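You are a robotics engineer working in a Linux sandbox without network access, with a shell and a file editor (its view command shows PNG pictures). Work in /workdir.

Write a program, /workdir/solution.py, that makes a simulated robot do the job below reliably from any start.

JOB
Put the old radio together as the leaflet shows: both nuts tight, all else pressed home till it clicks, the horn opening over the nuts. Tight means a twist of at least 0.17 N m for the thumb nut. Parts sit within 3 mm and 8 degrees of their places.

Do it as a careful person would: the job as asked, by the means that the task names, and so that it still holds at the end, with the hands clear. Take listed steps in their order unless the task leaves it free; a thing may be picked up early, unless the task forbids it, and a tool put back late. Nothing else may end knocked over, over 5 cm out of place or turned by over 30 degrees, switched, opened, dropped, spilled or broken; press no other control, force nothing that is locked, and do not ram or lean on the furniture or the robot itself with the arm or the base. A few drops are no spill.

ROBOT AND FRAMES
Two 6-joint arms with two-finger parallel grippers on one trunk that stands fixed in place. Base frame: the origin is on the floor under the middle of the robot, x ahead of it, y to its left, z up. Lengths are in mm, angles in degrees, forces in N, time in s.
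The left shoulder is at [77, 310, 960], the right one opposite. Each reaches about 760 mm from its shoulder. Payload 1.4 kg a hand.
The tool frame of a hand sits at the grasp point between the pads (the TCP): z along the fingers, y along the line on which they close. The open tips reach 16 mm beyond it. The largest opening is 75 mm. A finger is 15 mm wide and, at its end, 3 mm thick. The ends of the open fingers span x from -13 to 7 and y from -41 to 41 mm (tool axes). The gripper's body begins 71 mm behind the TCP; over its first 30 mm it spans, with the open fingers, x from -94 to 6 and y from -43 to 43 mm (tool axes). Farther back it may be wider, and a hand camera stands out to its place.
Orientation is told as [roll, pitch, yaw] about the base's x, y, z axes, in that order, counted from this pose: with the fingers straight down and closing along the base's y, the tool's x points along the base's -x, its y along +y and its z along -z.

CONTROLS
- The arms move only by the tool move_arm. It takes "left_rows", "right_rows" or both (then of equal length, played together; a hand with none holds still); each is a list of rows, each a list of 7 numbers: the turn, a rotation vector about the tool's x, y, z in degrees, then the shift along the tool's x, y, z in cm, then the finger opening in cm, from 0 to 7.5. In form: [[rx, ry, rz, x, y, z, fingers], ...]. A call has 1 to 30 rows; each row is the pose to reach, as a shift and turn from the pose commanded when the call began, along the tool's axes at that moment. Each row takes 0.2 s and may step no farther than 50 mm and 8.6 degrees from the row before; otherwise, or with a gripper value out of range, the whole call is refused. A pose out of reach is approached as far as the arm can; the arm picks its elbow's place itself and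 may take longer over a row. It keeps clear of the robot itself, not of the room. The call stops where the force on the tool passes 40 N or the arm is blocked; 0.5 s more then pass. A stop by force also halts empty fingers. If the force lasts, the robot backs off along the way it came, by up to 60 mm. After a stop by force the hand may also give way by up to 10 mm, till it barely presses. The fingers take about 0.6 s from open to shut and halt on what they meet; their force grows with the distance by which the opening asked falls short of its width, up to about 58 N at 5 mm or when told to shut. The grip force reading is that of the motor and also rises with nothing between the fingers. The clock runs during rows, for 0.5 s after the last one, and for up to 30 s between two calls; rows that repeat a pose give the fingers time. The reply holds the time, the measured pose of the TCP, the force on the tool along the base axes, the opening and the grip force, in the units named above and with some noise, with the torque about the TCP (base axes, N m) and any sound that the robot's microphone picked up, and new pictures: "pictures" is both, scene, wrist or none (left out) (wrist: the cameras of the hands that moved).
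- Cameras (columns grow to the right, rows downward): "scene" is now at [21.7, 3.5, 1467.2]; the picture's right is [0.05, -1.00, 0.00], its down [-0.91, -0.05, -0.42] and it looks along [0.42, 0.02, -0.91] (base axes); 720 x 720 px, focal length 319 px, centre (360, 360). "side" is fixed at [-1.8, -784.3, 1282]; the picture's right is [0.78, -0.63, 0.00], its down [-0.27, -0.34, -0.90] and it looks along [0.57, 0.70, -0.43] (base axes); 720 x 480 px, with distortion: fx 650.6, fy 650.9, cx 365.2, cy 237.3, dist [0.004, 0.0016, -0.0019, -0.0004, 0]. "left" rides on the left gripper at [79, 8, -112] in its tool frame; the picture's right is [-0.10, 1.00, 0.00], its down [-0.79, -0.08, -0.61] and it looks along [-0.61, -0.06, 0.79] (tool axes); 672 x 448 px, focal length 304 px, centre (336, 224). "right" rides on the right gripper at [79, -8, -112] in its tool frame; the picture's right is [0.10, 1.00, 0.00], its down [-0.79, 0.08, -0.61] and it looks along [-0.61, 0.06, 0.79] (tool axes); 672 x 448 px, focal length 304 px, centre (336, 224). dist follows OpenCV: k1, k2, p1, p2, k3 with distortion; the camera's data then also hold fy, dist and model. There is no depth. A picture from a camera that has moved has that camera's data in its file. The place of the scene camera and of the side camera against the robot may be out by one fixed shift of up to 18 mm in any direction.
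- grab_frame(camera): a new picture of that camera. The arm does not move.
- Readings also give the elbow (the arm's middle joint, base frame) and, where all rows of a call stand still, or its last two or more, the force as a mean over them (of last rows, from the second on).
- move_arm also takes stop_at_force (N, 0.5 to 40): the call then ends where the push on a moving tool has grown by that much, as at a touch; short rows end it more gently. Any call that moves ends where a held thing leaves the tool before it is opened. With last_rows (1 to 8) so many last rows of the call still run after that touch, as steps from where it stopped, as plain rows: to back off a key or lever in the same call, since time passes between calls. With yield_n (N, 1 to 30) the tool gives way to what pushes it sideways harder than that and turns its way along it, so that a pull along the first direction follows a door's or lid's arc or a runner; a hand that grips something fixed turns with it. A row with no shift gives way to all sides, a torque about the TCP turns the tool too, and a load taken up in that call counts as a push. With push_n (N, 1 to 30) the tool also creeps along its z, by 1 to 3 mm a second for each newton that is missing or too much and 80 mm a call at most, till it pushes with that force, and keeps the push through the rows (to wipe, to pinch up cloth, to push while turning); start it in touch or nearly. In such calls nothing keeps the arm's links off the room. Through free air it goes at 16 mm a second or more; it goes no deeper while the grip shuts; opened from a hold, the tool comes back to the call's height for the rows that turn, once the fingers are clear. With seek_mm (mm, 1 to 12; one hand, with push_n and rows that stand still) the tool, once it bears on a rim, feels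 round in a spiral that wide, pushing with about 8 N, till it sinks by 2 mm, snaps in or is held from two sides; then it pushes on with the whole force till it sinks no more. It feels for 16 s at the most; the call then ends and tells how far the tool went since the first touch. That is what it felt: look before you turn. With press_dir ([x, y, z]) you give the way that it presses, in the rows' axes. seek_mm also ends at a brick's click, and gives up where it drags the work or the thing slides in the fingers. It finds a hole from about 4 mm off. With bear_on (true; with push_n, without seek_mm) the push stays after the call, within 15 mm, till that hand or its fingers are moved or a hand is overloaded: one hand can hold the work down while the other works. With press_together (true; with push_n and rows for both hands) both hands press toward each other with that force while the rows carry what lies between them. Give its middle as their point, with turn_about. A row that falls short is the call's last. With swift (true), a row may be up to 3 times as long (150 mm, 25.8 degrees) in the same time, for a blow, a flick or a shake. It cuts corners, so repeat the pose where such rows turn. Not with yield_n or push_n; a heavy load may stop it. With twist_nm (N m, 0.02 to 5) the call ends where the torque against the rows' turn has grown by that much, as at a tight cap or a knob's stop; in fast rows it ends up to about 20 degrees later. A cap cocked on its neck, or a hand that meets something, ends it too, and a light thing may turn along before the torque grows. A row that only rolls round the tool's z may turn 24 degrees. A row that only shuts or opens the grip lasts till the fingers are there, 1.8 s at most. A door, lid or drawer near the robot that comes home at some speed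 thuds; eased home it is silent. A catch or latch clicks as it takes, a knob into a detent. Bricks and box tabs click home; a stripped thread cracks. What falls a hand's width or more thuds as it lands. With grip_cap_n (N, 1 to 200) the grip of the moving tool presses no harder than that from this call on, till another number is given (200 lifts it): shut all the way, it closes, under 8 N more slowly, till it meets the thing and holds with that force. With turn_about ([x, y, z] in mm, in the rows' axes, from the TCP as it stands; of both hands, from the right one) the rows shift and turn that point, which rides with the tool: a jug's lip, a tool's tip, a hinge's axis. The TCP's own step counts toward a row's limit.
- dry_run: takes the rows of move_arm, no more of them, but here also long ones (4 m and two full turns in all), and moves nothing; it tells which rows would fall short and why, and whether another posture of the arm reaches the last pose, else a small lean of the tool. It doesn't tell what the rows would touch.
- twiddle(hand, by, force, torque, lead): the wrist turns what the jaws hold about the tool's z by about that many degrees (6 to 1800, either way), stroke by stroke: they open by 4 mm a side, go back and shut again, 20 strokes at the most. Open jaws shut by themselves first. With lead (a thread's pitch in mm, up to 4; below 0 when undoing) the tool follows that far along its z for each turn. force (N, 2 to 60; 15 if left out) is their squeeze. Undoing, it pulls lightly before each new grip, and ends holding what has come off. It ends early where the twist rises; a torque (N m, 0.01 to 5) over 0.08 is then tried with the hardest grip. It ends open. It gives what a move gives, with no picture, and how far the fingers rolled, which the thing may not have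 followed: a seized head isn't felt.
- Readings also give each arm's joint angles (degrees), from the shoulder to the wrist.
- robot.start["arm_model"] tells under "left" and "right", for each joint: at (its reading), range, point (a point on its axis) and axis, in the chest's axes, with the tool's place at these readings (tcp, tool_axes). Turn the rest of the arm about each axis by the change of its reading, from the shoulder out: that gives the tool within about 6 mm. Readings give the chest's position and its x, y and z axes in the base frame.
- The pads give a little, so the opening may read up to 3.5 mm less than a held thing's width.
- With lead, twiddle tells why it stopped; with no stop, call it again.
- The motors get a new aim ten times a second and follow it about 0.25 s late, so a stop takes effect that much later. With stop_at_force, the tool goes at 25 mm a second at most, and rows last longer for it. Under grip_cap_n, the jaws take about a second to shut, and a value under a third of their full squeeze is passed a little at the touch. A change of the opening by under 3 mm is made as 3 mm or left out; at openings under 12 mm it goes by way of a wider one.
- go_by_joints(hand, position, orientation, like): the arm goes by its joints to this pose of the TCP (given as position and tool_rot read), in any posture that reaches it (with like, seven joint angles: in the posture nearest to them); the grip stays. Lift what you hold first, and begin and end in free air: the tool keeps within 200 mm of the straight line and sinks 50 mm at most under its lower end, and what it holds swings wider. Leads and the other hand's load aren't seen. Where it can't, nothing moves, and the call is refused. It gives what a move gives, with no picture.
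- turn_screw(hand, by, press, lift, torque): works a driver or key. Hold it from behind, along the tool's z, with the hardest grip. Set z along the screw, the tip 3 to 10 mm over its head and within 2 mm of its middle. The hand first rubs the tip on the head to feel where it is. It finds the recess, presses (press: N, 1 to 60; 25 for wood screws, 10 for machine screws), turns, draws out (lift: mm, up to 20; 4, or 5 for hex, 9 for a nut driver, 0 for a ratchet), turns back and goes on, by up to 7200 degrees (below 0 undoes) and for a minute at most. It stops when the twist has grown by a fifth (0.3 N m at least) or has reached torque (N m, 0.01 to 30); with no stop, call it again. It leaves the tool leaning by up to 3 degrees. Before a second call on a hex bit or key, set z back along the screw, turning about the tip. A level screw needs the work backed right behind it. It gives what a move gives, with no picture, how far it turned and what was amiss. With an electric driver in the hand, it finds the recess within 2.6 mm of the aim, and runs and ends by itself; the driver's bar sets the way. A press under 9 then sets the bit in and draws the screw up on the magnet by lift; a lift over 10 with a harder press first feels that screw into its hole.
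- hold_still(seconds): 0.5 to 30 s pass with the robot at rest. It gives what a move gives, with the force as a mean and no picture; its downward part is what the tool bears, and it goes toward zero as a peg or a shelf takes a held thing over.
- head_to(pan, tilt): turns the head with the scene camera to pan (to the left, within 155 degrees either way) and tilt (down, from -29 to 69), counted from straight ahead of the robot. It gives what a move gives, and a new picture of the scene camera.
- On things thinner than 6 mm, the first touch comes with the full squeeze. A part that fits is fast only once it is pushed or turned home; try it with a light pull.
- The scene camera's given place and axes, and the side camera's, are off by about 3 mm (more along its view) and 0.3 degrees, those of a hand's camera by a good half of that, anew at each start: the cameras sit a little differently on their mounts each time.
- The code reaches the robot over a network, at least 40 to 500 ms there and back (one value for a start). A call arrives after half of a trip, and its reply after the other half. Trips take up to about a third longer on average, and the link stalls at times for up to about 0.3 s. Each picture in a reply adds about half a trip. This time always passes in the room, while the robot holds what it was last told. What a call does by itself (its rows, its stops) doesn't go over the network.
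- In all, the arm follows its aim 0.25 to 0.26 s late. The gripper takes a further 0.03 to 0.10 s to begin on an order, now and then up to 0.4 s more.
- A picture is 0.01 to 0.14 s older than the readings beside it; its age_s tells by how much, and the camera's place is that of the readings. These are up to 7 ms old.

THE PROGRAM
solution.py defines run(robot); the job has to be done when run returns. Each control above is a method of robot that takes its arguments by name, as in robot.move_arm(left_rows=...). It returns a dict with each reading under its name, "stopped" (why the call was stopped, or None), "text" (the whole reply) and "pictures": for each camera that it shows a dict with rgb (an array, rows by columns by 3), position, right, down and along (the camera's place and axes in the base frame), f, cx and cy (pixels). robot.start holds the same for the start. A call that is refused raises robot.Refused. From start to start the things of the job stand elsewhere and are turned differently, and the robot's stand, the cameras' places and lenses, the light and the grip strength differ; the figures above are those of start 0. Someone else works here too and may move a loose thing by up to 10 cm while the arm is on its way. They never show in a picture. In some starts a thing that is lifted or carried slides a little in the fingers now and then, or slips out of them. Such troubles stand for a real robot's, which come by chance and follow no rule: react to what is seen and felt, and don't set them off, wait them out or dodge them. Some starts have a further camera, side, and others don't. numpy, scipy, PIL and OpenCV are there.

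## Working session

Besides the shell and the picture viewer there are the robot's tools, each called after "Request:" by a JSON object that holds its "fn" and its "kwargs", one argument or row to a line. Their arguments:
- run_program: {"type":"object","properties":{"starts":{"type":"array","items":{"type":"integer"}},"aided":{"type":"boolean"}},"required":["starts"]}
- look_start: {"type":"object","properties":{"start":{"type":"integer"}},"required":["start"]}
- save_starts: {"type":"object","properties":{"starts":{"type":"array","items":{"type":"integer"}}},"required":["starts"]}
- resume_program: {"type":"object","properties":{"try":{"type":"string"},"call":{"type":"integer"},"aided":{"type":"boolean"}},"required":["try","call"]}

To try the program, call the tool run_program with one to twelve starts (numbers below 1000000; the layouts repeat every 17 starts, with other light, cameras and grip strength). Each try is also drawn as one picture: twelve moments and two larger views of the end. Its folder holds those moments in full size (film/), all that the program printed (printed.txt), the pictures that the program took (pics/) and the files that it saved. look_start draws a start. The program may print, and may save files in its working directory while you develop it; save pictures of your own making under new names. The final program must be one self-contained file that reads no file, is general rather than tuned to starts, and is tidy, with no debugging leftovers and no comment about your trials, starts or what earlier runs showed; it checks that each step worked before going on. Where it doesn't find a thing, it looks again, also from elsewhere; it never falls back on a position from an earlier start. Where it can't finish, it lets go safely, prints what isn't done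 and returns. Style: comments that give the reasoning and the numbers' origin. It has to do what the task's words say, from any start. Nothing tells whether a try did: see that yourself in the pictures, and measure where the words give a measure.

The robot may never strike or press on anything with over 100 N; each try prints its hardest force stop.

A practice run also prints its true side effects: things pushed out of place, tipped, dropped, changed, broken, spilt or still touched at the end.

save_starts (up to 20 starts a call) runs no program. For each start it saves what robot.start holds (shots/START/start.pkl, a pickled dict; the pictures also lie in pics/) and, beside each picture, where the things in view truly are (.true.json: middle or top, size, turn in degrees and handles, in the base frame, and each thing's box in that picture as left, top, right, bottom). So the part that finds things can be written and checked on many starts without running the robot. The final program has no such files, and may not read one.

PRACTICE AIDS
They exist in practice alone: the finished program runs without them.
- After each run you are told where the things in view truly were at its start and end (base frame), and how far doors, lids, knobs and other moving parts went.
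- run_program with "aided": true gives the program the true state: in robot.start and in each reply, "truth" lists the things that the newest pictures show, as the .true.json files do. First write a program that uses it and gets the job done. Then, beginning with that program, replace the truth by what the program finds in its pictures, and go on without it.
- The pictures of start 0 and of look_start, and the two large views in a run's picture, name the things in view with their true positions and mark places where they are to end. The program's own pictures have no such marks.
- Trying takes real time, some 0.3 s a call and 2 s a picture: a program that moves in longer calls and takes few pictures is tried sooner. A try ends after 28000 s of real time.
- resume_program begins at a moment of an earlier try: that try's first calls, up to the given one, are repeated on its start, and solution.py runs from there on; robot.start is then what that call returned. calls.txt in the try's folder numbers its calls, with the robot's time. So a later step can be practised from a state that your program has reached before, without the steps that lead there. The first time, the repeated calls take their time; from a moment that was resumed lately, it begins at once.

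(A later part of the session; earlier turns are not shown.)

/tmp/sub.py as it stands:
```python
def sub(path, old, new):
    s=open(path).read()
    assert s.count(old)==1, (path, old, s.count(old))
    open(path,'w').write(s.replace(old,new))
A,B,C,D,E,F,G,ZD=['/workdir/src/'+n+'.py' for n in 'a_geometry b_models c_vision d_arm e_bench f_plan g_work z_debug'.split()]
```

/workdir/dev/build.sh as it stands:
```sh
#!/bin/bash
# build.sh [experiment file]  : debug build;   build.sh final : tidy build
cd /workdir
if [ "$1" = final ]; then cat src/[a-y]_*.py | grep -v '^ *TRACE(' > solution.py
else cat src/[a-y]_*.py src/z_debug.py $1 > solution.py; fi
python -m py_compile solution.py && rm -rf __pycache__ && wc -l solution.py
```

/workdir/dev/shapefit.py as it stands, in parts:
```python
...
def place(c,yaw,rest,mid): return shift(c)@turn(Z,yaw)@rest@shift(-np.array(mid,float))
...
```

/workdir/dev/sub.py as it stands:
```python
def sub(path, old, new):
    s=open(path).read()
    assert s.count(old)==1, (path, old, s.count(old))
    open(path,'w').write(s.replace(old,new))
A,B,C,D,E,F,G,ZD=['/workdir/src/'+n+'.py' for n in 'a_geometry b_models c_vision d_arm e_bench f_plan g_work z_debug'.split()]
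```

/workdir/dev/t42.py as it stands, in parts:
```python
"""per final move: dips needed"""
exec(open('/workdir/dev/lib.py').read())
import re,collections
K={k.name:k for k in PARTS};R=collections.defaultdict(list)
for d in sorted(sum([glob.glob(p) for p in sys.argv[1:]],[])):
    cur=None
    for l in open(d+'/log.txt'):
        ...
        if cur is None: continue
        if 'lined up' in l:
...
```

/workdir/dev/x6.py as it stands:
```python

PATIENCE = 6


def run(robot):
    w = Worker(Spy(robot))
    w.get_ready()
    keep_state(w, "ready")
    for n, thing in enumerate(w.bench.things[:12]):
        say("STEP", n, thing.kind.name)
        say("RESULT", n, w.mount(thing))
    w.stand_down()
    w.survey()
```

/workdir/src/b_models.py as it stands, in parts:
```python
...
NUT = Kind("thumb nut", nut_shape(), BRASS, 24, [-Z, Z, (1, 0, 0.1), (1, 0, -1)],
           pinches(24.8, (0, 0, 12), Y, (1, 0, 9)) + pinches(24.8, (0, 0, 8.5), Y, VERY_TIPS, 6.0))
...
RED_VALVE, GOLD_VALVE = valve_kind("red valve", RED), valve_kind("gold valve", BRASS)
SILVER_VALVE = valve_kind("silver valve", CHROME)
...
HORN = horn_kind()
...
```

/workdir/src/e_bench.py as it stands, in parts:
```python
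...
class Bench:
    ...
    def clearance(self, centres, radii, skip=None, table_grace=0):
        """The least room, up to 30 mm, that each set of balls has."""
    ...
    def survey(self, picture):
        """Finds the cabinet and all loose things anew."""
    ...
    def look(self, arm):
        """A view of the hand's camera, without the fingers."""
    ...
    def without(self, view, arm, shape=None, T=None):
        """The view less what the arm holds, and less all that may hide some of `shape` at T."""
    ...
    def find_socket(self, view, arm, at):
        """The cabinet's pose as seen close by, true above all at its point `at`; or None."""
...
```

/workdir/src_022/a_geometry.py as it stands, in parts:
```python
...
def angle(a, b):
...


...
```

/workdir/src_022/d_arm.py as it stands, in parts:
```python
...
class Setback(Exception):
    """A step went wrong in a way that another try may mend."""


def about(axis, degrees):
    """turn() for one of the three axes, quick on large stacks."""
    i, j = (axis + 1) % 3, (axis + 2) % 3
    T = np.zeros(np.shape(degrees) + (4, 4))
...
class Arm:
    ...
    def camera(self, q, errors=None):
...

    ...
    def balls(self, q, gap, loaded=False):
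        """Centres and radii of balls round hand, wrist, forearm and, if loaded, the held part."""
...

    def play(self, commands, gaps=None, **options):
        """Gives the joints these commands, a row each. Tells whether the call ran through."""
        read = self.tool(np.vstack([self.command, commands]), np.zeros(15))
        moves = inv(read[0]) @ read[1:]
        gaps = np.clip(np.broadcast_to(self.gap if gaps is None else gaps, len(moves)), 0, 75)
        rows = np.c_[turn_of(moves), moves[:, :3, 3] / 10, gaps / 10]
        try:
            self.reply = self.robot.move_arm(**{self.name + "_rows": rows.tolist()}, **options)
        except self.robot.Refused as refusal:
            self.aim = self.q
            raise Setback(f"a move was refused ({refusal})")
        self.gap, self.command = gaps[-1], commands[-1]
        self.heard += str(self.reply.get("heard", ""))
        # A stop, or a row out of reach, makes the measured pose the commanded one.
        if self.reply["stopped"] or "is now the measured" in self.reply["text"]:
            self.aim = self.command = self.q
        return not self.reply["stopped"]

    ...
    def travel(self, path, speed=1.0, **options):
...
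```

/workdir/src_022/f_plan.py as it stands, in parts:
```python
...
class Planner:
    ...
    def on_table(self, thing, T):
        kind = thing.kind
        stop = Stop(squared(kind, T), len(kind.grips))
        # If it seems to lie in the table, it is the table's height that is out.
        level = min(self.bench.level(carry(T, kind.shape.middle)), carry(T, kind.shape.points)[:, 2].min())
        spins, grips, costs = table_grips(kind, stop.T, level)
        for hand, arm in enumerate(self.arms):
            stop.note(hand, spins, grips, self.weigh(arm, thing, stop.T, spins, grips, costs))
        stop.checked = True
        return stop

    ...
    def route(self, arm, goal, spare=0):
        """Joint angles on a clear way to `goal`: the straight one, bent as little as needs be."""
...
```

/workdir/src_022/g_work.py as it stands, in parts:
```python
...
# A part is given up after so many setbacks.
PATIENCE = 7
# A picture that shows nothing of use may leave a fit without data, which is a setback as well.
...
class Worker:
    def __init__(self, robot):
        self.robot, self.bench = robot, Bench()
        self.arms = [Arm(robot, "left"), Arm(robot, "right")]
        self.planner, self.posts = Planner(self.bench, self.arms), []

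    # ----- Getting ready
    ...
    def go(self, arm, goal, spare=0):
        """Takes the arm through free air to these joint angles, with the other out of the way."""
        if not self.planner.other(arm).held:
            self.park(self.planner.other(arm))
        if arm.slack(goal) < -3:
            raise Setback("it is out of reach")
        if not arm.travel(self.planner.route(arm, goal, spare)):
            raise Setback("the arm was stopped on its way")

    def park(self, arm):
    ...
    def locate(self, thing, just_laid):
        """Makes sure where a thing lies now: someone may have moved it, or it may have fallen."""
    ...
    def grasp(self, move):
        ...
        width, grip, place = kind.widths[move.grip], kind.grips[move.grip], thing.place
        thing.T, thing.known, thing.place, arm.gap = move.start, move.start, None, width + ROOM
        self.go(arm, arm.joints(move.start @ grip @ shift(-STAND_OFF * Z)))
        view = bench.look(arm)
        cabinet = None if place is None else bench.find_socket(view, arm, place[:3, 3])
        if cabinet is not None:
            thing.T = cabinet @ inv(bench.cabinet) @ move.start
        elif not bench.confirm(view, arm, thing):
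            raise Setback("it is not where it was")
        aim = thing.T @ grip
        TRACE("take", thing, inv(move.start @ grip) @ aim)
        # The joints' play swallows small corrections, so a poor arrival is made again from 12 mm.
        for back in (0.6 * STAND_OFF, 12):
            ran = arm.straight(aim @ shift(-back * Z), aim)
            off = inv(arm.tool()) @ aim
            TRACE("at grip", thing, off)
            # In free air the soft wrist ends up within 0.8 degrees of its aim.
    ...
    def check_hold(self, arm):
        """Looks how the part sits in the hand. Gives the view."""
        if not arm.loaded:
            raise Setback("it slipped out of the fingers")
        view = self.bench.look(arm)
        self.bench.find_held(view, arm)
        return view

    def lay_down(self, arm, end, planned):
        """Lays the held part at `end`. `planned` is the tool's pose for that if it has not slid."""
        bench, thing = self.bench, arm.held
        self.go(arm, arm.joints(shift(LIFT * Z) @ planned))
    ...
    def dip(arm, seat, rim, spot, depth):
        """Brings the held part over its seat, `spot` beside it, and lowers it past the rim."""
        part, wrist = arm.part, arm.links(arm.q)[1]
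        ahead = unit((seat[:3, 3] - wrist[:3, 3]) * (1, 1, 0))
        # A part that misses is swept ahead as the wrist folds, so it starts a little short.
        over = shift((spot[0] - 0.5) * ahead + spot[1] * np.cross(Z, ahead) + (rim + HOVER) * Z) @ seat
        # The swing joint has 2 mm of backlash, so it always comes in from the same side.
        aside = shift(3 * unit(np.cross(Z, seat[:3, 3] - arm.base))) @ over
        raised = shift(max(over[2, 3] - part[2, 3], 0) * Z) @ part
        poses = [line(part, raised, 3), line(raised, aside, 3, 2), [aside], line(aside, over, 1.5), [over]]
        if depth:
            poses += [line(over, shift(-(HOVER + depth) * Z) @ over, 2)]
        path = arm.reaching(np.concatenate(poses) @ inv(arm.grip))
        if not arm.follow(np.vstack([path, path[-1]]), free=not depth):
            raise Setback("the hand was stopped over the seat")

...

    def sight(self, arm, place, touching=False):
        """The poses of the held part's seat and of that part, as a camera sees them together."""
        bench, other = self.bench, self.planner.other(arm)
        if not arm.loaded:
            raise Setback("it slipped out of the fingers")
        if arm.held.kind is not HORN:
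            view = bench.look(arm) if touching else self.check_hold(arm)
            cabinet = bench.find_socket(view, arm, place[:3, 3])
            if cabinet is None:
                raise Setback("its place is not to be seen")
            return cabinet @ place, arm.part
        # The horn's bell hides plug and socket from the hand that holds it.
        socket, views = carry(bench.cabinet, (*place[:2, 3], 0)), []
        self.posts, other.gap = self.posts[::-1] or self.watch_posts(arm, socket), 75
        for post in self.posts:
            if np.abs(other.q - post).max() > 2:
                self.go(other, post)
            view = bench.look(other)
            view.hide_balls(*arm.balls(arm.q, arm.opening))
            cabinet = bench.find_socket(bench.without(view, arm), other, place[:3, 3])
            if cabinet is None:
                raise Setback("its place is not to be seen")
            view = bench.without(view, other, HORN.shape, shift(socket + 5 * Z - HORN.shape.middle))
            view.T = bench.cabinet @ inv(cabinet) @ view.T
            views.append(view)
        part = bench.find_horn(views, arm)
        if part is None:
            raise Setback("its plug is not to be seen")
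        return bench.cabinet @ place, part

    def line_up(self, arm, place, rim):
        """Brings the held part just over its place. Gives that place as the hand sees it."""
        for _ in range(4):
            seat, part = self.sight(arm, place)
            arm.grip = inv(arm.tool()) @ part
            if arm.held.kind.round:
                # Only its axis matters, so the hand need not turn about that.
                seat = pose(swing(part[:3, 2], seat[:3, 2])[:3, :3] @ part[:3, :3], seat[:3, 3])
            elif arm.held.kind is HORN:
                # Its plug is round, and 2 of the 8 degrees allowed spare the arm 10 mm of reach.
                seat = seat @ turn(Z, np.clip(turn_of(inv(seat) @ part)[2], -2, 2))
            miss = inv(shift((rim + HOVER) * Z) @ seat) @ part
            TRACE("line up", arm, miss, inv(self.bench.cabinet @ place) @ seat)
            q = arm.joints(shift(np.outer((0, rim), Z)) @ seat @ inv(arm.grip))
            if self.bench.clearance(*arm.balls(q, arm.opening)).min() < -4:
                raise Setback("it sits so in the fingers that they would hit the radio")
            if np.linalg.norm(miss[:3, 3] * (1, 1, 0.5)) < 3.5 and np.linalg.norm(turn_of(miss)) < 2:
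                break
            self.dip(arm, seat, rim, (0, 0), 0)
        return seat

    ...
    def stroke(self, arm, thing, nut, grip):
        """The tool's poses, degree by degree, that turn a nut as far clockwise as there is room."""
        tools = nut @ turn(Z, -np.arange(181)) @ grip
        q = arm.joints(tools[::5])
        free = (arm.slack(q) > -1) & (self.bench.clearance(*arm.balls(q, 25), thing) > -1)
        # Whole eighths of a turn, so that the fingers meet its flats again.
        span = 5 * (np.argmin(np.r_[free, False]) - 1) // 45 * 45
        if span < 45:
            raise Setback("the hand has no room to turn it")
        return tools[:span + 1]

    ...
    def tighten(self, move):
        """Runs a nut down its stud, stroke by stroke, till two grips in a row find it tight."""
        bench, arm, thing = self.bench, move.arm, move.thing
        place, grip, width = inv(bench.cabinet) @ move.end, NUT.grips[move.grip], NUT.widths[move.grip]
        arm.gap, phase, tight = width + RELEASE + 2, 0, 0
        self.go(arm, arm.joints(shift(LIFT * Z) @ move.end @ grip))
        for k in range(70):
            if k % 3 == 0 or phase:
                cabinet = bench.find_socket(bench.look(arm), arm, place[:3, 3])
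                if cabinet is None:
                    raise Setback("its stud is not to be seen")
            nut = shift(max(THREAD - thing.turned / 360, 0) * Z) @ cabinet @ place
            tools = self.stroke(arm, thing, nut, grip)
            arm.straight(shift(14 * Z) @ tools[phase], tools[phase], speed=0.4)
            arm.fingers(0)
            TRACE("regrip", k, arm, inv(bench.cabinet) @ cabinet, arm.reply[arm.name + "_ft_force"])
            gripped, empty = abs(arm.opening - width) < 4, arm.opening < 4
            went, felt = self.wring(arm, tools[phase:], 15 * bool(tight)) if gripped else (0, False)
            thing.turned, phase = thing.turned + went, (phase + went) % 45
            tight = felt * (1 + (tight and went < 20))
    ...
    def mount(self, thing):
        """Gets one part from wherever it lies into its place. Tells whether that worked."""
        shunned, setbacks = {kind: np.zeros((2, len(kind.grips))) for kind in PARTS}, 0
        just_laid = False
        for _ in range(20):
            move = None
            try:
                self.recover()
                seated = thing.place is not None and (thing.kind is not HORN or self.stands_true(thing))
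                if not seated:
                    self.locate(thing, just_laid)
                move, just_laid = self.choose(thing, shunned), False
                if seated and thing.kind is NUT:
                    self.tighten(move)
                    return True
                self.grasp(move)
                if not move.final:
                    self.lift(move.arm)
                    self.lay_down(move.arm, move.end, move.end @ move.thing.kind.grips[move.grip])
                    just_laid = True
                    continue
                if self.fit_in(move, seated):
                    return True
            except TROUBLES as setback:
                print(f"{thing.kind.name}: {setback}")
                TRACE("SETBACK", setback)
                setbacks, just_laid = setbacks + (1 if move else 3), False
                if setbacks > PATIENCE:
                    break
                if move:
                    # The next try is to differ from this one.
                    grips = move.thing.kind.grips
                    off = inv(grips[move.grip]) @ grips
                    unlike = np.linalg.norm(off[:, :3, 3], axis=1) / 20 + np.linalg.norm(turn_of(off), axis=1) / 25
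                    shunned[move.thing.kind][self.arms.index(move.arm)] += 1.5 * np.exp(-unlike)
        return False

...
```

```bash
cd /workdir; cat > /tmp/e.py <<'EOF'
exec(open('/workdir/dev/sub.py').read())
sub(D,'''    """A step went wrong in a way that another try may mend."""
''','''    """A step went wrong in a way that another try may mend."""


class Mishap(Setback):
    """A setback that comes by chance, and so says little against the way that was tried."""
''')
sub(D,'''    def play(self, commands, gaps=None, **options):''','''    def mind_load(self):
        if self.held and not self.loaded:
            raise Mishap("it slipped out of the fingers")

    def play(self, commands, gaps=None, **options):''')
sub(G,'''        if not arm.travel(self.planner.route(arm, goal, spare)):
            raise''','''        if not arm.travel(self.planner.route(arm, goal, spare)):
            arm.mind_load()
            raise''')
sub(G,'''            raise Setback("it is not where it was")''','''            raise Mishap("it is not where it was")''')
sub(G,'''        if not arm.loaded:
            raise Setback("it slipped out of the fingers")
        view = self.bench.look(arm)''','''        arm.mind_load()
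        view = self.bench.look(arm)''')
sub(G,'''            raise Setback("the hand was stopped over the seat")''','''            arm.mind_load()
            raise Setback("the hand was stopped over the seat")''')
sub(G,'''        if not arm.loaded:
            raise Setback("it slipped out of the fingers")
        if arm.held.kind is not HORN:
            view = bench.look(arm) if touching else self.check_hold(arm)
            cabinet = bench.find_socket(view, arm, place[:3, 3])
            if cabinet is None:
                raise Setback("its place is not to be seen")
            return cabinet @ place, arm.part
''','''        arm.mind_load()
        if arm.held.kind is not HORN:
            view = bench.look(arm) if touching else self.check_hold(arm)
            return self.find_place(view, arm, place) @ place, arm.part
''')
sub(G,'''            cabinet = bench.find_socket(bench.without(view, arm), other, place[:3, 3])
            if cabinet is None:
                raise Setback("its place is not to be seen")
''','''            cabinet = self.find_place(bench.without(view, arm), other, place)
''')
sub(G,'''            raise Setback("its plug is not to be seen")
        return bench.cabinet @ place, part
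''','''            raise Setback("its plug is not to be seen")
        self.near = bench
        return bench.cabinet @ place, part
''')
sub(G,'''    def sight(self, arm, place, touching=False):''','''    def find_place(self, view, arm, place):
        """The cabinet's pose as this hand sees it at a part's place. It may have been nudged."""
        self.near = copy.copy(self.bench)
        self.near.cabinet = self.bench.find_socket(view, arm, place[:3, 3])
        if self.near.cabinet is None:
            raise Setback("its place is not to be seen")
        return self.near.cabinet

    def sight(self, arm, place, touching=False):''')
sub(G,'''            if self.bench.clearance(*arm.balls(q, arm.opening)).min() < -4:''','''            if self.near.clearance(*arm.balls(q, arm.opening)).min() < -4:''')
sub(G,'''(self.bench.clearance(*arm.balls(q, 25), thing) > -1)''','''(self.near.clearance(*arm.balls(q, 25), thing) > -1)''')
sub(G,'''                cabinet = bench.find_socket(bench.look(arm), arm, place[:3, 3])
                if cabinet is None:
                    raise Setback("its stud is not to be seen")
''','''                cabinet = self.find_place(bench.look(arm), arm, place)
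''')
sub(G,'''        self.planner, self.posts = Planner(self.bench, self.arms), []
''','''        self.planner = Planner(self.bench, self.arms)
        # The bench as the working hand last saw it, and where the other watches the horn from.
        self.near, self.posts = self.bench, []
''')
sub(G,'''        for _ in range(20):
            move = None''','''        for _ in range(3 * PATIENCE):
            move = None''')
sub(G,'''                    self.locate(thing, just_laid)
                move,''','''                    self.locate(thing, just_laid)
                elif setbacks:
                    self.survey()
                move,''')
sub(G,'''                setbacks, just_laid = setbacks + (1 if move else 3), False
''','''                blame = 0.25 if isinstance(setback, Mishap) else 1 if move else 3
                setbacks, just_laid = setbacks + blame, False
''')
sub(G,'''+= 1.5 * np.exp(-unlike)''','''+= 1.5 * blame * np.exp(-unlike)''')
sub(G,'''PATIENCE = 7''','''PATIENCE = 12''')
sub(F,'''        for hand, arm in enumerate(self.arms):
            if kind is NUT:
''','''        if kind in (RED_VALVE, SILVER_VALVE, GOLD_VALVE):
            # From above a valve's bulb hides its base, and the more so the higher it is held.
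            steep = np.maximum(30 - angle(camera[:, :3, 3] - T[:3, 3], Z), 0)
            base += steep / 8 * (kind.grips[grips, 2, 3] / 52) ** 4
        elif kind is NUT:
            # A hand that leans far sweeps low over the panel as it turns.
            base += np.maximum(angle(kind.grips[grips, :3, 2], -Z) - 25, 0) / 2
        for hand, arm in enumerate(self.arms):
            if kind is NUT:
''')
EOF
python /tmp/e.py; cat dev/t9.py; sed -i 's/^PATIENCE = 6$//' dev/x6.py; cat dev/x6.py
```

```text
import os;os.environ['OMP_NUM_THREADS']='1';os.environ['OPENBLAS_NUM_THREADS']='1'
exec(open('/workdir/dev/lib.py').read());exec(open('/workdir/dev/replay.py').read());from par import pmap
LAST=[]
def TRACE(*a): LAST[:]=a
print({k.name:len(k.grips) for k in PARTS})
B=pickle.load(open('dev/benches.pkl','rb'));TR={d:t for d,p,t in scenes()}
def tilt(T): return angle(T[:3,2],-Z)*(1 if T[2,0]<0 else -1)
ONLY=[int(x) for x in os.environ.get('ONLY','').split()]
def one(d):
    b=Bench();b.cabinet,b.table,b.wall,b.rim,Ts=B[d];b.wall-=10
    cab,TT=truth_poses(TR[d]);off=b.cabinet@inv(cab)
    for th,T,T2 in zip(b.things,Ts,TT): th.T=T if th.kind not in (HOLDER,) else off@T2
    arms=[Arm(_R,'left'),Arm(_R,'right')]
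    for a in arms: a.errors[8]=b.table-740
    P=Planner(b,arms);s=d[-8:]+' cab %s\n'%b.cabinet[:2,3]
    for n,(th,seat) in enumerate(zip(b.things,SEATS)):
        if not ONLY or n in ONLY:
          s+='  %-12s'%th.kind.name
          for k in range(5):
            t0=time.time();m=None
            for o in P.hindrances(th): m=m or P.next_move(o,0,th)
            m=m or P.next_move(th,0);dt=time.time()-t0
            if m is None:
                s+=' NONE take %.1f fit %.1f'%(P.on_table(th,th.T).costs.min(),P.at_seat(th,b.cabinet@seat).costs.min());break
            G=m.thing.kind.grips[m.grip]
            s+=' [%s%s w%.0f %+.0f>%+.0f c%.1f(%.1f,%.1f)%s %.0fs]'%('' if m.thing is th else m.thing.kind.name+' ',m.arm.name[0].upper(),m.thing.kind.widths[m.grip],tilt(m.start@G),tilt(m.end@G),*LAST[4:7],' STAND' if not m.final and m.end[2,2]>.9 and m.thing.kind.shape.high[2]>50 else '',dt)
            m.thing.T=m.end
            if m.final and th.kind is HORN: s+=' g%d d%.0f'%(m.grip,tipping(m.arm,m.end,m.end@G))
            if m.final and th.kind is HORN and tipping(m.arm,m.end,m.end@G)>TIPPY:
                th.T=None;th.place=seat;m=P.seated_move(th,0);s+=' then %s g%d z%.0f %+.0f c%.1f'%(m.arm.name[0],m.grip,th.kind.grips[m.grip][2,3],tilt(m.end@th.kind.grips[m.grip]),LAST[4]) if m else ' then NONE';break
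            if m.final: break
          s+='\n'
        th.T=None;th.place=seat
    print(s,end='',flush=True)
pmap(one,[d for d in B if len(sys.argv)==1 or d[-2:] in sys.argv[1:]])




def run(robot):
    w = Worker(Spy(robot))
    w.get_ready()
    keep_state(w, "ready")
    for n, thing in enumerate(w.bench.things[:12]):
        say("STEP", n, thing.kind.name)
        say("RESULT", n, w.mount(thing))
    w.stand_down()
    w.survey()
```

```bash
cd /workdir; ONLY="1 2 5 6 7 8 11" timeout 570 python dev/t9.py > v/t9.txt; cat v/t9.txt | cut -c1-190
```

```text
{'link': 120, 'thumb nut': 72, 'brown knob': 52, 'cream knob': 58, 'red valve': 87, 'silver valve': 87, 'gold valve': 87, 'green coil': 304, 'blue coil': 304, 'horn': 759}
_start15 cab [536.1   57.07]
  thumb nut    [R w25 +20>+20 c5.2(1.4,3.8) 1s]
  thumb nut    [R w25 +20>+20 c4.7(1.4,3.3) 0s]
  red valve    [L w33 +25>+25 c14.2(1.8,1.5) 1s] [L w33 -35>+50 c2.5(1.0,1.5) 0s]
  silver valve [L w33 +5>+5 c11.5(1.2,1.2) 1s] [L w33 -35>+50 c2.7(1.0,1.7) 0s]
  gold valve   [L w33 -35>+50 c3.0(1.4,1.7) 0s]
  silver valve [L w33 -25>+60 c5.2(1.6,3.6) 0s]
  horn         [R w19 -10>+80 c27.4(2.2,2.3) STAND 9s] [R w14 -50>-50 c5.9(1.2,4.7) 0s] g196 d11
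_start10 cab [540.4    9.29]
  thumb nut    [R w25 +20>+20 c4.7(1.4,3.3) 1s]
  thumb nut    [R w25 +20>+20 c4.7(1.4,3.3) 0s]
  red valve    [L w33 +25>-60 c6.9(1.4,5.5) 0s]
  silver valve [L w33 -25>+60 c5.8(1.5,4.3) 0s]
  gold valve   [L w22 +25>-60 c15.9(4.3,3.6) STAND 1s] [L w33 +40>+40 c1.7(0.5,1.2) 0s]
  silver valve [R w33 +45>-40 c9.1(2.4,6.7) 1s]
  horn         [R w19 +63>-40 c28.7(4.0,1.4) STAND 10s] [R w14 -50>-50 c9.5(4.1,5.4) 9s] g196 d10
_start18 cab [528.07 -47.63]
  thumb nut    [R w25 +20>+20 c4.7(1.4,3.3) 0s]
  thumb nut    [R w25 +20>+20 c6.5(2.7,3.8) 0s]
  red valve    [L w33 +15>+15 c11.5(1.4,1.3) 1s] [L w33 -35>+50 c2.4(1.0,1.4) 0s]
  silver valve [L w33 -35>+50 c2.8(1.1,1.7) 0s]
  gold valve   [blue coil L w51 -1>-1 c13.9(1.8,1.5) 1s] [L w26 +25>+25 c16.9(3.9,3.7) 1s] [L w33 -35>+50 c3.0(1.2,1.8) 0s]
  silver valve [L w33 -15>-15 c13.6(2.0,1.3) 1s] [L w33 -35>+50 c4.0(1.0,3.0) 0s]
  horn         [R w14 -50>-50 c6.7(0.9,5.8) 0s] g196 d10
_start19 cab [531.01  32.88]
  thumb nut    [L w25 +30>+30 c10.1(1.8,8.3) 0s]
  thumb nut    [L w25 +50>+50 c14.4(5.5,8.8) 0s]
  red valve    [L w33 +40>+40 c1.5(0.5,1.0) 0s]
  silver valve [L w33 +5>+5 c11.4(1.2,1.2) 1s] [L w33 -35>+50 c2.6(1.0,1.7) 0s]
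  gold valve   [L w33 +5>+5 c12.8(2.6,1.2) 1s] [L w33 -35>+50 c2.7(1.0,1.7) 0s]
  silver valve [L w33 +15>+15 c11.6(1.4,1.4) 1s] [L w33 -35>+50 c2.5(1.0,1.6) 0s]
  horn         [R w22 -12>+81 c7.8(2.0,5.8) 0s] g739 d13
_start20 cab [531.27 -28.8 ]
  thumb nut    [R w25 +20>+20 c4.7(1.4,3.3) 0s]
  thumb nut    [R w25 +40>+40 c12.9(3.0,9.8) 0s]
  red valve    [L w33 +25>-60 c6.5(1.5,5.1) 0s]
  silver valve [L w33 -25>+60 c5.7(2.0,3.7) 0s]
  gold valve   [R w33 +35>-50 c11.2(2.5,0.9) STAND 1s] [R w33 +40>+40 c1.7(0.6,1.1) 0s]
  silver valve [L w33 +35>-50 c12.0(1.9,1.0) STAND 1s] [R w33 +40>+40 c1.7(0.6,1.1) 0s]
  horn         [R w22 +40>+40 c10.1(1.4,8.7) 8s] g402 d78 then r g196 z47 -50 c5.5
_start17 cab [591.05 -35.87]
  thumb nut    [R w25 +20>+20 c5.3(1.5,3.8) 0s]
  thumb nut    [R w25 +20>+20 c4.7(1.4,3.3) 0s]
  red valve    [L w33 +5>+5 c12.6(1.3,1.2) 1s] [L w33 -35>+50 c2.7(1.0,1.7) 0s]
  silver valve [L w33 +35>-50 c12.3(1.9,0.7) STAND 1s] [L w33 +40>+40 c3.4(0.5,2.9) 0s]
  gold valve   [L w33 +15>+15 c13.7(1.4,1.3) 1s] [L w33 -35>+50 c4.6(1.0,3.7) 0s]
  silver valve [L w33 +35>-50 c12.6(2.0,0.8) STAND 1s] [R w33 +40>+40 c1.9(0.5,1.3) 0s]
  horn         [R w16 +23>+35 c41.3(2.1,1.6) 11s] [R w16 +36>-40 c31.4(1.1,1.0) STAND 9s] [R w26 +76>+76 c12.3(5.5,6.8) 9s] g251 d10
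_start22 cab [528.2  -90.87]
  thumb nut    [R w25 +20>+20 c4.7(1.4,3.3) 0s]
  thumb nut    [R w25 +20>+20 c4.7(1.4,3.3) 0s]
  red valve    [L w33 +25>-60 c6.3(1.7,4.6) 0s]
  silver valve [L w33 +5>+5 c11.6(1.2,1.3) 1s] [L w33 -35>+50 c2.8(1.0,1.8) 0s]
  gold valve   [R w33 -25>+60 c5.3(1.3,4.0) 0s]
  silver valve [L w33 +25>+25 c15.4(1.5,2.0) 1s] [R w33 -35>+50 c3.1(1.1,2.0) 0s]
  horn         [R w22 +40>+40 c10.0(1.4,8.6) 7s] g402 d81 then r g250 z150 +77 c5.9
_start21 cab [594.2  -94.19]
  thumb nut    [R w25 +20>+20 c4.7(1.4,3.3) 0s]
  thumb nut    [R w25 +20>+20 c4.7(1.4,3.3) 0s]
  red valve    [L w33 +5>+5 c11.9(1.3,1.2) 1s] [L w33 -35>+50 c3.1(1.0,2.1) 0s]
  silver valve [R w33 +15>+15 c13.3(2.0,2.0) 1s] [R w33 -35>+50 c3.6(1.1,2.5) 0s]
  gold valve   [L w33 +35>-50 c13.1(2.1,1.3) STAND 1s] [R w33 +40>+40 c2.0(0.5,1.4) 0s]
  silver valve [L w33 +45>-40 c13.2(2.7,0.7) STAND 1s] [R w33 +40>+40 c1.7(0.5,1.1) 0s]
  horn         [R w16 +40>-50 c31.0(1.0,1.3) STAND 8s] [R w26 +77>+77 c11.6(5.8,5.8) 7s] g250 d11
_start23 cab [534.94 -38.12]
  thumb nut    [R w25 +20>+20 c4.7(1.4,3.3) 0s]
  thumb nut    [R w25 +20>+20 c5.2(1.4,3.8) 0s]
  red valve    [L w22 +21>-70 c17.0(5.9,11.1) 1s]
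  silver valve [L w33 -5>-5 c11.7(1.6,1.2) 1s] [L w33 -35>+50 c2.7(1.0,1.7) 0s]
  gold valve   [L w33 -25>+60 c5.7(2.1,3.6) 0s]
  silver valve [L w33 -35>+50 c4.0(1.0,3.0) 0s]
  horn         [R w22 +40>+40 c10.1(1.4,8.7) 8s] g402 d79 then r g251 z150 +76 c5.9
_start25 cab [542.67   3.96]
  thumb nut    [R w25 +20>+20 c4.7(1.4,3.3) 0s]
  thumb nut    [R w25 +20>+20 c4.7(1.4,3.3) 0s]
  red valve    [L w33 -25>+60 c3.9(1.5,2.4) 0s]
  silver valve [R w33 -35>+50 c4.7(1.7,2.9) 0s]
  gold valve   [L w33 +35>-50 c11.0(2.2,0.7) STAND 1s] [L w33 +40>+40 c1.8(0.5,1.2) 0s]
  silver valve [L w33 +35>-50 c12.0(2.0,0.7) STAND 1s] [L w33 +50>+50 c3.1(1.1,1.9) 0s]
  horn         [R w14 +79>-50 c29.2(4.4,0.8) STAND 10s] [R w14 -50>-50 c6.8(0.8,6.0) 0s] g196 d10
_start24 cab [585.67  23.21]
  thumb nut    [R w25 +30>+30 c9.5(1.8,7.7) 0s]
  thumb nut    [R w25 +30>+30 c7.7(2.5,5.3) 0s]
  red valve    [L w33 +25>-60 c6.7(1.4,5.3) 0s]
  silver valve [L w33 -5>-5 c11.4(1.1,1.2) 1s] [L w33 -35>+50 c2.8(1.0,1.8) 0s]
  gold valve   [L w33 +35>-50 c11.8(2.0,0.7) STAND 1s] [L w33 +40>+40 c2.8(0.5,2.3) 0s]
  silver valve [R w33 -35>+50 c6.9(4.4,2.4) 0s]
  horn         [R w19 -61>+80 c35.1(4.0,2.3) STAND 10s] [R w26 +76>+76 c11.8(5.4,6.4) 9s] g251 d12
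_start26 cab [526.69 -14.07]
  thumb nut    [R w25 +20>+20 c4.7(1.4,3.3) 0s]
  thumb nut    [R w25 +20>+20 c5.3(1.4,3.8) 0s]
  red valve    [L w33 +5>+5 c11.3(1.2,1.4) 1s] [L w33 -35>+50 c2.7(1.3,1.4) 0s]
  silver valve [L w33 +5>+5 c11.6(1.2,1.4) 1s] [L w33 -35>+50 c3.0(1.3,1.7) 0s]
  gold valve   [L w33 -15>-15 c13.9(3.1,1.8) 1s] [L w33 -35>+50 c3.6(1.8,1.8) 0s]
  silver valve [L w33 -37>+50 c10.1(8.1,2.0) 1s]
  horn         [R w14 -50>-50 c6.6(1.0,5.6) 0s] g196 d10
_start29 cab [532.69 -84.48]
  thumb nut    [R w25 +20>+20 c4.7(1.4,3.3) 1s]
  thumb nut    [horn R w16 +40>-50 c31.7(0.9,1.0) STAND 2s] [R w25 +20>+20 c4.7(1.4,3.3) 0s]
  red valve    [L w33 +25>-60 c6.7(1.9,4.8) 0s]
  silver valve [L w33 -37>+50 c9.9(8.1,1.8) 1s]
  gold valve   [L w33 -25>-25 c11.9(1.0,1.6) 1s] [L w33 -35>+50 c3.5(1.2,2.3) 0s]
  silver valve [L w33 +35>-50 c12.2(2.4,0.8) STAND 1s] [R w33 +50>+50 c3.4(1.9,1.5) 0s]
  horn         [R w26 +76>+76 c12.4(5.6,6.8) 8s] g251 d12
_start28 cab [580.83  63.31]
  thumb nut    [L w25 +40>+40 c9.2(2.4,6.8) 0s]
  thumb nut    [R w25 +20>+20 c6.4(1.4,5.0) 0s]
  red valve    [L w33 +25>-60 c6.4(1.4,4.9) 0s]
  silver valve [L w33 -5>-5 c11.4(1.2,1.2) 1s] [L w33 -35>+50 c2.8(1.0,1.8) 0s]
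  gold valve   [L w33 +15>+15 c12.2(1.6,1.5) 1s] [L w33 -35>+50 c2.9(1.0,1.9) 0s]
  silver valve [L w33 -38>-35 c18.9(6.2,1.4) 1s] [L w33 -35>+50 c4.7(2.5,2.3) 0s]
  horn         [R w16 +22>-69 c37.4(3.8,3.2) STAND 10s] [R w26 +76>+76 c13.3(6.7,6.6) 9s] g251 d16
_start33 cab [538.28  19.02]
  thumb nut    [R w25 +10>+10 c5.2(1.3,3.9) 0s]
  thumb nut    [R w25 +40>+40 c12.6(2.8,9.8) 1s]
  red valve    [L w33 +25>+25 c13.8(2.5,2.0) 1s] [L w33 -35>+50 c2.4(1.0,1.5) 0s]
  silver valve [L w33 -25>+60 c5.7(1.3,4.4) 0s]
  gold valve   [L w33 +35>-50 c10.6(1.9,0.7) STAND 1s] [L w33 +40>+40 c1.7(0.5,1.1) 0s]
  silver valve [L w33 -35>+50 c2.8(1.0,1.8) 0s]
  horn         [R w14 -50>-50 c6.7(1.6,5.1) 0s] g196 d10
_start31 cab [542.69  55.11]
  thumb nut    [R w25 +20>+20 c5.3(1.4,3.8) 0s]
  thumb nut    [R w25 +20>+20 c4.7(1.4,3.3) 0s]
  red valve    [L w22 +21>-70 c16.5(6.4,10.0) 1s]
  silver valve [L w33 -25>+60 c6.5(1.7,4.8) 0s]
  gold valve   [L w33 -25>-25 c11.2(1.1,1.6) 1s] [L w33 -35>+50 c2.7(1.0,1.7) 0s]
  silver valve [L w22 +29>+25 c19.9(6.9,3.8) 1s] [L w33 -35>+50 c2.9(1.0,1.9) 0s]
  horn         [R w19 -18>+80 c28.7(3.2,2.5) STAND 9s] [R w14 -50>-50 c11.2(6.1,5.1) 9s] g196 d11
```

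```bash
cd /workdir; cat > /tmp/e.py <<'EOF'
exec(open('/workdir/dev/sub.py').read())
sub(F,'''            # From above a valve's bulb hides its base, and the more so the higher it is held.
            steep = np.maximum(30 - angle(camera[:, :3, 3] - T[:3, 3], Z), 0)
            base += steep / 8 * (kind.grips[grips, 2, 3] / 52) ** 4
''','''            # From above a valve's bulb hides its base, and all the more if it is held by its tip.
            steep = np.maximum(30 - angle(camera[:, :3, 3] - T[:3, 3], Z), 0)
            base += steep / 8 + (4 + steep / 2) * (kind.grips[grips, 2, 3] > 65)
''')
EOF
python /tmp/e.py; dev/build.sh dev/x6.py; timeout 560 python dev/mock.py 23 2>&1 | tail -20
```

```text
2743 solution.py
cream knob: it is not where it was
green coil: it did not click
green coil: it did not click
green coil: it did not click
green coil: it did not click
green coil: it is not where it was
blue coil: it is not where it was
done 1199.8000000000025
```

```bash
cd /workdir; cat dev/mock.py | head -20; f=$(ls -t /tmp/*/log.txt v/*/log.txt dev/*/log.txt log.txt 2>/dev/null | head -1); echo $f; grep -c CRASH $f; grep RESULT $f; cp -r src src_024
```

```text
"""crude kinematic stand-in for the robot, to catch slips of the pen: mock.py NN"""
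import os,sys,glob,pickle,shutil,time,runpy
os.environ['OMP_NUM_THREADS']='1';os.environ['OPENBLAS_NUM_THREADS']='1'
exec(open('/workdir/dev/lib.py').read())
RGB=np.array([(200,160,110),(205,160,55),(45,42,42),(120,122,125),(190,60,60),(60,125,85),(60,100,170),(120,85,68),(225,215,185),(240,240,240),(70,68,70),(215,178,124)],float)
class Mock:
    class Refused(Exception): pass
    def __init__(s,n):
        d,p,truth=[a for a in scenes() if a[0][-2:]==n][0]
        s.cab,s.T=truth_poses(truth);s.rng=np.random.default_rng(1)
        class R: start={h+k:v for h in('left','right') for k,v in(('_tool_rot',[0,0,0]),('_position',[300,0,1000]))}
        s.arms={h:Arm(R,h) for h in('left','right')};s.q={h:a.parked*[.5,1,1,1,1,1] for h,a in s.arms.items()}
        for a in s.arms.values(): a.errors[:6]=s.rng.normal(0,1.5,6);a.errors[9:12]=s.rng.normal(0,1,3)
        s.gap={h:75. for h in s.arms};s.held={};s.head=View(p).T;s.t=0;s.cmd={};s.turned={};s.start=s.reply()
    def reply(s,stopped=None,text=''):
        r=dict(stopped=stopped,text=text,t=s.t,pictures={})
        for h,a in s.arms.items():
            T=a.tool(s.q[h],np.zeros(15))
            r.update({h+'_position':T[:3,3].round(1).tolist(),h+'_tool_rot':Rotation.from_matrix((T@FINGERS_DOWN)[:3,:3]).as_euler('xyz',degrees=True).round(1).tolist(),h+'_finger_gap':s.gap[h],h+'_ft_force':[0,0,0],h+'_wrist_torque':[0,0,.6*(h in s.held and s.turned.get(s.held[h][0],0)>500)],h+'_grasp_force':0})
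        return r
/tmp/mock23/log.txt
0
  39.2 RESULT 0 True
  50.4 RESULT 1 True
  63.1 RESULT 2 True
  73.7 RESULT 3 True
  88.6 RESULT 4 True
 106.8 RESULT 5 True
 122.9 RESULT 6 True
 132.0 RESULT 7 True
 145.0 RESULT 8 True
 227.4 RESULT 9 True
 257.9 RESULT 10 True
 351.6 RESULT 11 True
```

Request:
{"fn": "run_program", "kwargs": {
  "starts": [55,56,57,58]
}}

```text
start 55: the program ran to its end; ended at 1782 s after 737 calls; force stops 0; side effects: none; picture: runs/024_start55/film.png
truly, at the start (base frame, mm): radio cabinet middle [585.0, -90.0, 779.0], turned -90.0 degrees; brass link middle [425.0, -307.0, 749.0], turned 144.0 degrees; thumb nut middle [417.0, -423.0, 748.0], turned -55.0 degrees; thumb nut middle [386.0, -191.0, 748.0], turned -179.0 degrees; radio knob middle [414.0, -116.0, 751.0], turned -60.0 degrees; radio knob middle [475.0, -408.0, 751.0], turned -8.0 degrees; radio valve middle [522.0, 365.0, 757.0], turned 131.0 degrees; radio valve middle [648.0, 212.0, 757.0], turned -61.0 degrees; radio valve middle [641.0, 303.0, 757.0], turned 4.0 degrees; radio valve middle [430.0, 73.0, 757.0], turned -137.0 degrees; tuning coil middle [402.0, 211.0, 748.0], turned 65.0 degrees; tuning coil middle [418.0, -5.0, 748.0], turned -135.0 degrees; speaker horn middle [621.0, -399.0, 789.0], turned -74.0 degrees; coil holder middle [470.0, 195.0, 750.0], turned -90.0 degrees
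truly, at the end (base frame, mm): radio cabinet middle [583.0, -90.0, 779.0], turned -91.0 degrees; brass link middle [539.0, -207.0, 817.0], turned 89.0 degrees; thumb nut middle [540.0, -177.0, 819.0], turned -36.0 degrees; thumb nut middle [539.0, -235.0, 819.0], turned 140.0 degrees; radio knob middle [541.0, -54.0, 816.0], turned -31.0 degrees; radio knob middle [541.0, -119.0, 816.0], turned 17.0 degrees; radio valve middle [627.0, 43.0, 836.0], turned 89.0 degrees; radio valve middle [626.0, -135.0, 836.0], turned -144.0 degrees; radio valve middle [625.0, -76.0, 836.0], turned -110.0 degrees; radio valve middle [626.0, -15.0, 836.0], turned 173.0 degrees; tuning coil middle [543.0, 51.0, 831.0], turned 90.0 degrees; tuning coil middle [542.0, 3.0, 831.0], turned 90.0 degrees; speaker horn middle [627.0, -212.0, 893.0], turned -90.0 degrees
horn: the fingers met something

start 56: the program ran to its end; ended at 1626 s after 767 calls; force stops 0; side effects: none; picture: runs/024_start56/film.png
truly, at the start (base frame, mm): radio cabinet middle [535.0, -90.0, 779.0], turned -90.0 degrees; brass link middle [439.0, -372.0, 749.0], turned 122.0 degrees; thumb nut middle [392.0, -255.0, 748.0], turned 103.0 degrees; thumb nut middle [361.0, -300.0, 748.0], turned 97.0 degrees; radio knob middle [362.0, -489.0, 751.0], turned 42.0 degrees; radio knob middle [463.0, -532.0, 751.0], turned -4.0 degrees; radio valve middle [592.0, 156.0, 757.0], turned 19.0 degrees; radio valve middle [586.0, 292.0, 757.0], turned -124.0 degrees; radio valve middle [376.0, -118.0, 757.0], turned -69.0 degrees; radio valve middle [370.0, 341.0, 757.0], turned -2.0 degrees; tuning coil middle [476.0, 341.0, 748.0], turned -175.0 degrees; tuning coil middle [383.0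, 23.0, 748.0], turned -158.0 degrees; speaker horn middle [571.0, -371.0, 841.0], turned -104.0 degrees; coil holder middle [420.0, 195.0, 750.0], turned -90.0 degrees
truly, at the end (base frame, mm): radio cabinet middle [534.0, -90.0, 779.0], turned -90.0 degrees; brass link middle [491.0, -207.0, 817.0], turned 90.0 degrees; thumb nut middle [492.0, -178.0, 819.0], turned 127.0 degrees; thumb nut middle [491.0, -236.0, 819.0], turned 64.0 degrees; radio knob middle [492.0, -55.0, 816.0], turned 118.0 degrees; radio knob middle [492.0, -120.0, 816.0], turned 56.0 degrees; radio valve middle [576.0, 45.0, 836.0], turned 89.0 degrees; radio valve middle [576.0, -15.0, 836.0], turned 171.0 degrees; radio valve middle [577.0, -76.0, 836.0], turned 166.0 degrees; radio valve middle [576.0, -136.0, 836.0], turned 48.0 degrees; tuning coil middle [493.0, 50.0, 831.0], turned 90.0 degrees; tuning coil middle [493.0, 2.0, 831.0], turned 90.0 degrees; speaker horn middle [579.0, -212.0, 893.0], turned -91.0 degrees
thumb nut: it is not where it was
brown knob: it did not find its hole

start 57: the program ran to its end; ended at 1514 s after 684 calls; force stops 0; side effects: none; picture: runs/024_start57/film.png
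truly, at the start (base frame, mm): radio cabinet middle [535.0, -40.0, 779.0], turned -90.0 degrees; brass link middle [381.0, -191.0, 749.0], turned 171.0 degrees; thumb nut middle [387.0, -47.0, 748.0], turned -85.0 degrees; thumb nut middle [368.0, -282.0, 748.0], turned -75.0 degrees; radio knob middle [431.0, -282.0, 751.0], turned -95.0 degrees; radio knob middle [406.0, -421.0, 751.0], turned 54.0 degrees; radio valve middle [618.0, 204.0, 757.0], turned 76.0 degrees; radio valve middle [404.0, 95.0, 757.0], turned 49.0 degrees; radio valve middle [333.0, 302.0, 757.0], turned -159.0 degrees; radio valve middle [347.0, 177.0, 757.0], turned -106.0 degrees; tuning coil middle [555.0, 326.0, 748.0], turned -75.0 degrees; tuning coil middle [416.0, 375.0, 748.0], turned -75.0 degrees; speaker horn middle [509.0, -380.0, 841.0], turned -89.0 degrees; coil holder middle [420.0, 245.0, 750.0], turned -90.0 degrees
truly, at the end (base frame, mm): radio cabinet middle [534.0, -40.0, 779.0], turned -90.0 degrees; brass link middle [492.0, -158.0, 817.0], turned 90.0 degrees; thumb nut middle [492.0, -128.0, 819.0], turned -124.0 degrees; thumb nut middle [492.0, -186.0, 819.0], turned -90.0 degrees; radio knob middle [492.0, -5.0, 816.0], turned 54.0 degrees; radio knob middle [492.0, -70.0, 816.0], turned -86.0 degrees; radio valve middle [577.0, 94.0, 836.0], turned 63.0 degrees; radio valve middle [576.0, -85.0, 836.0], turned 163.0 degrees; radio valve middle [577.0, -25.0, 836.0], turned -164.0 degrees; radio valve middle [577.0, 35.0, 836.0], turned 173.0 degrees; tuning coil middle [493.0, 100.0, 831.0], turned 90.0 degrees; tuning coil middle [492.0, 52.0, 831.0], turned 90.0 degrees; speaker horn middle [580.0, -162.0, 893.0], turned -89.0 degrees; coil holder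 middle [420.0, 245.0, 750.0], turned -90.0 degrees

start 58: the program ran to its end; ended at 1818 s after 773 calls; force stops 0; side effects: none; picture: runs/024_start58/film.png
truly, at the start (base frame, mm): radio cabinet middle [586.0, 13.0, 779.0], turned -89.0 degrees; brass link middle [386.0, -116.0, 749.0], turned -97.0 degrees; thumb nut middle [654.0, -226.0, 748.0], turned 16.0 degrees; thumb nut middle [407.0, -330.0, 748.0], turned -11.0 degrees; radio knob middle [408.0, 58.0, 751.0], turned 45.0 degrees; radio knob middle [420.0, -278.0, 751.0], turned -141.0 degrees; radio valve middle [541.0, 440.0, 757.0], turned 35.0 degrees; radio valve middle [423.0, 138.0, 757.0], turned -18.0 degrees; radio valve middle [382.0, 319.0, 757.0], turned 28.0 degrees; radio valve middle [441.0, 426.0, 757.0], turned 86.0 degrees; tuning coil middle [563.0, 294.0, 748.0], turned -120.0 degrees; tuning coil middle [413.0, 223.0, 748.0], turned -90.0 degrees; speaker horn middle [605.0, -375.0, 789.0], turned 139.0 degrees; coil holder middle [470.0, 295.0, 750.0], turned -90.0 degrees
truly, at the end (base frame, mm): radio cabinet middle [586.0, 12.0, 779.0], turned -89.0 degrees; brass link middle [545.0, -106.0, 817.0], turned -89.0 degrees; thumb nut middle [545.0, -134.0, 819.0], turned -13.0 degrees; thumb nut middle [545.0, -76.0, 819.0], turned -20.0 degrees; radio knob middle [543.0, 47.0, 816.0], turned 3.0 degrees; radio knob middle [544.0, -18.0, 816.0], turned -39.0 degrees; radio valve middle [626.0, 148.0, 836.0], turned 107.0 degrees; radio valve middle [628.0, -32.0, 836.0], turned 177.0 degrees; radio valve middle [630.0, 28.0, 836.0], turned -165.0 degrees; radio valve middle [627.0, 88.0, 836.0], turned 163.0 degrees; tuning coil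 middle [542.0, 152.0, 831.0], turned 91.0 degrees; tuning coil middle [542.0, 104.0, 831.0], turned 92.0 degrees; speaker horn middle [633.0, -109.0, 893.0], turned -88.0 degrees
cream knob: it is not where it was
silver valve: the way is out of reach
```

```bash
cd /workdir; for d in runs/024_*; do echo == $d; grep -n "SETBACK\|RESULT.*False\|STOPPED" $d/log.txt | grep -v "torque grew" | cut -c1-150; cat $d/printed.txt; done; python dev/t42.py 'runs/024_*'
```

```text
== runs/024_start55
1081:1735.2   SETBACK the fingers met something
horn: the fingers met something
== runs/024_start56
217: 444.2   SETBACK it is not where it was
550:1048.1   SETBACK it did not find its hole
thumb nut: it is not where it was
brown knob: it did not find its hole
== runs/024_start57
== runs/024_start58
448:1032.6   SETBACK it is not where it was
637:1235.8   SETBACK the way is out of reach
cream knob: it is not where it was
silver valve: the way is out of reach
link
    35° t10 h22 n1 | 46° t19 h22 n1 | 46° t19 h22 n1 | 63° t40 h21 n1
thumb nut
    45° t20 h21 n1 | 45° t20 h21 n1 | 45° t20 h21 n1 | 46° t20 h21 n1 | 46° t21 h21 n1 | 46° t21 h21 n1 | 47° t20 h21 n1 | 54° t29 h20 n1
brown knob
    44° t20 h23 n19 !it did not find its ho | 52° t28 h23 n3 | 52° t30 h23 n1 | 53° t30 h23 n1 | 56° t30 h23 n2
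cream knob
    5° t25 h22 n1 | 37° t11 h23 n1 | 47° t22 h23 n4 | 55° t30 h23 n1
red valve
    19° t61 h51 n1 | 20° t62 h51 n1 | 48° t31 h52 n1 | 73° t65 h51 n2
silver valve
    53° t39 h52 n1 | 53° t40 h52 n1 | 54° t39 h52 n2 | 61° t50 h52 n1 | 61° t50 h52 n1 | 62° t51 h52 n1 | 62° t50 h52 n1 | 63° t51 h52 n1
gold valve
    54° t39 h52 n1 | 58° t50 h52 n1 | 68° t57 h51 n1 | 68° t59 h51 n1
green coil
    31° t71 h53 n1 | 31° t71 h53 n1 | 33° t67 h54 n2 | 68° t62 h59 n1
blue coil
    65° t61 h58 n2 | 66° t61 h58 n1 | 66° t61 h58 n5 | 67° t60 h59 n1
horn
    28° t40 h148 n1 | 28° t40 h148 n1 | 35° t78 h150 n1 | 36° t78 h150 n1
```

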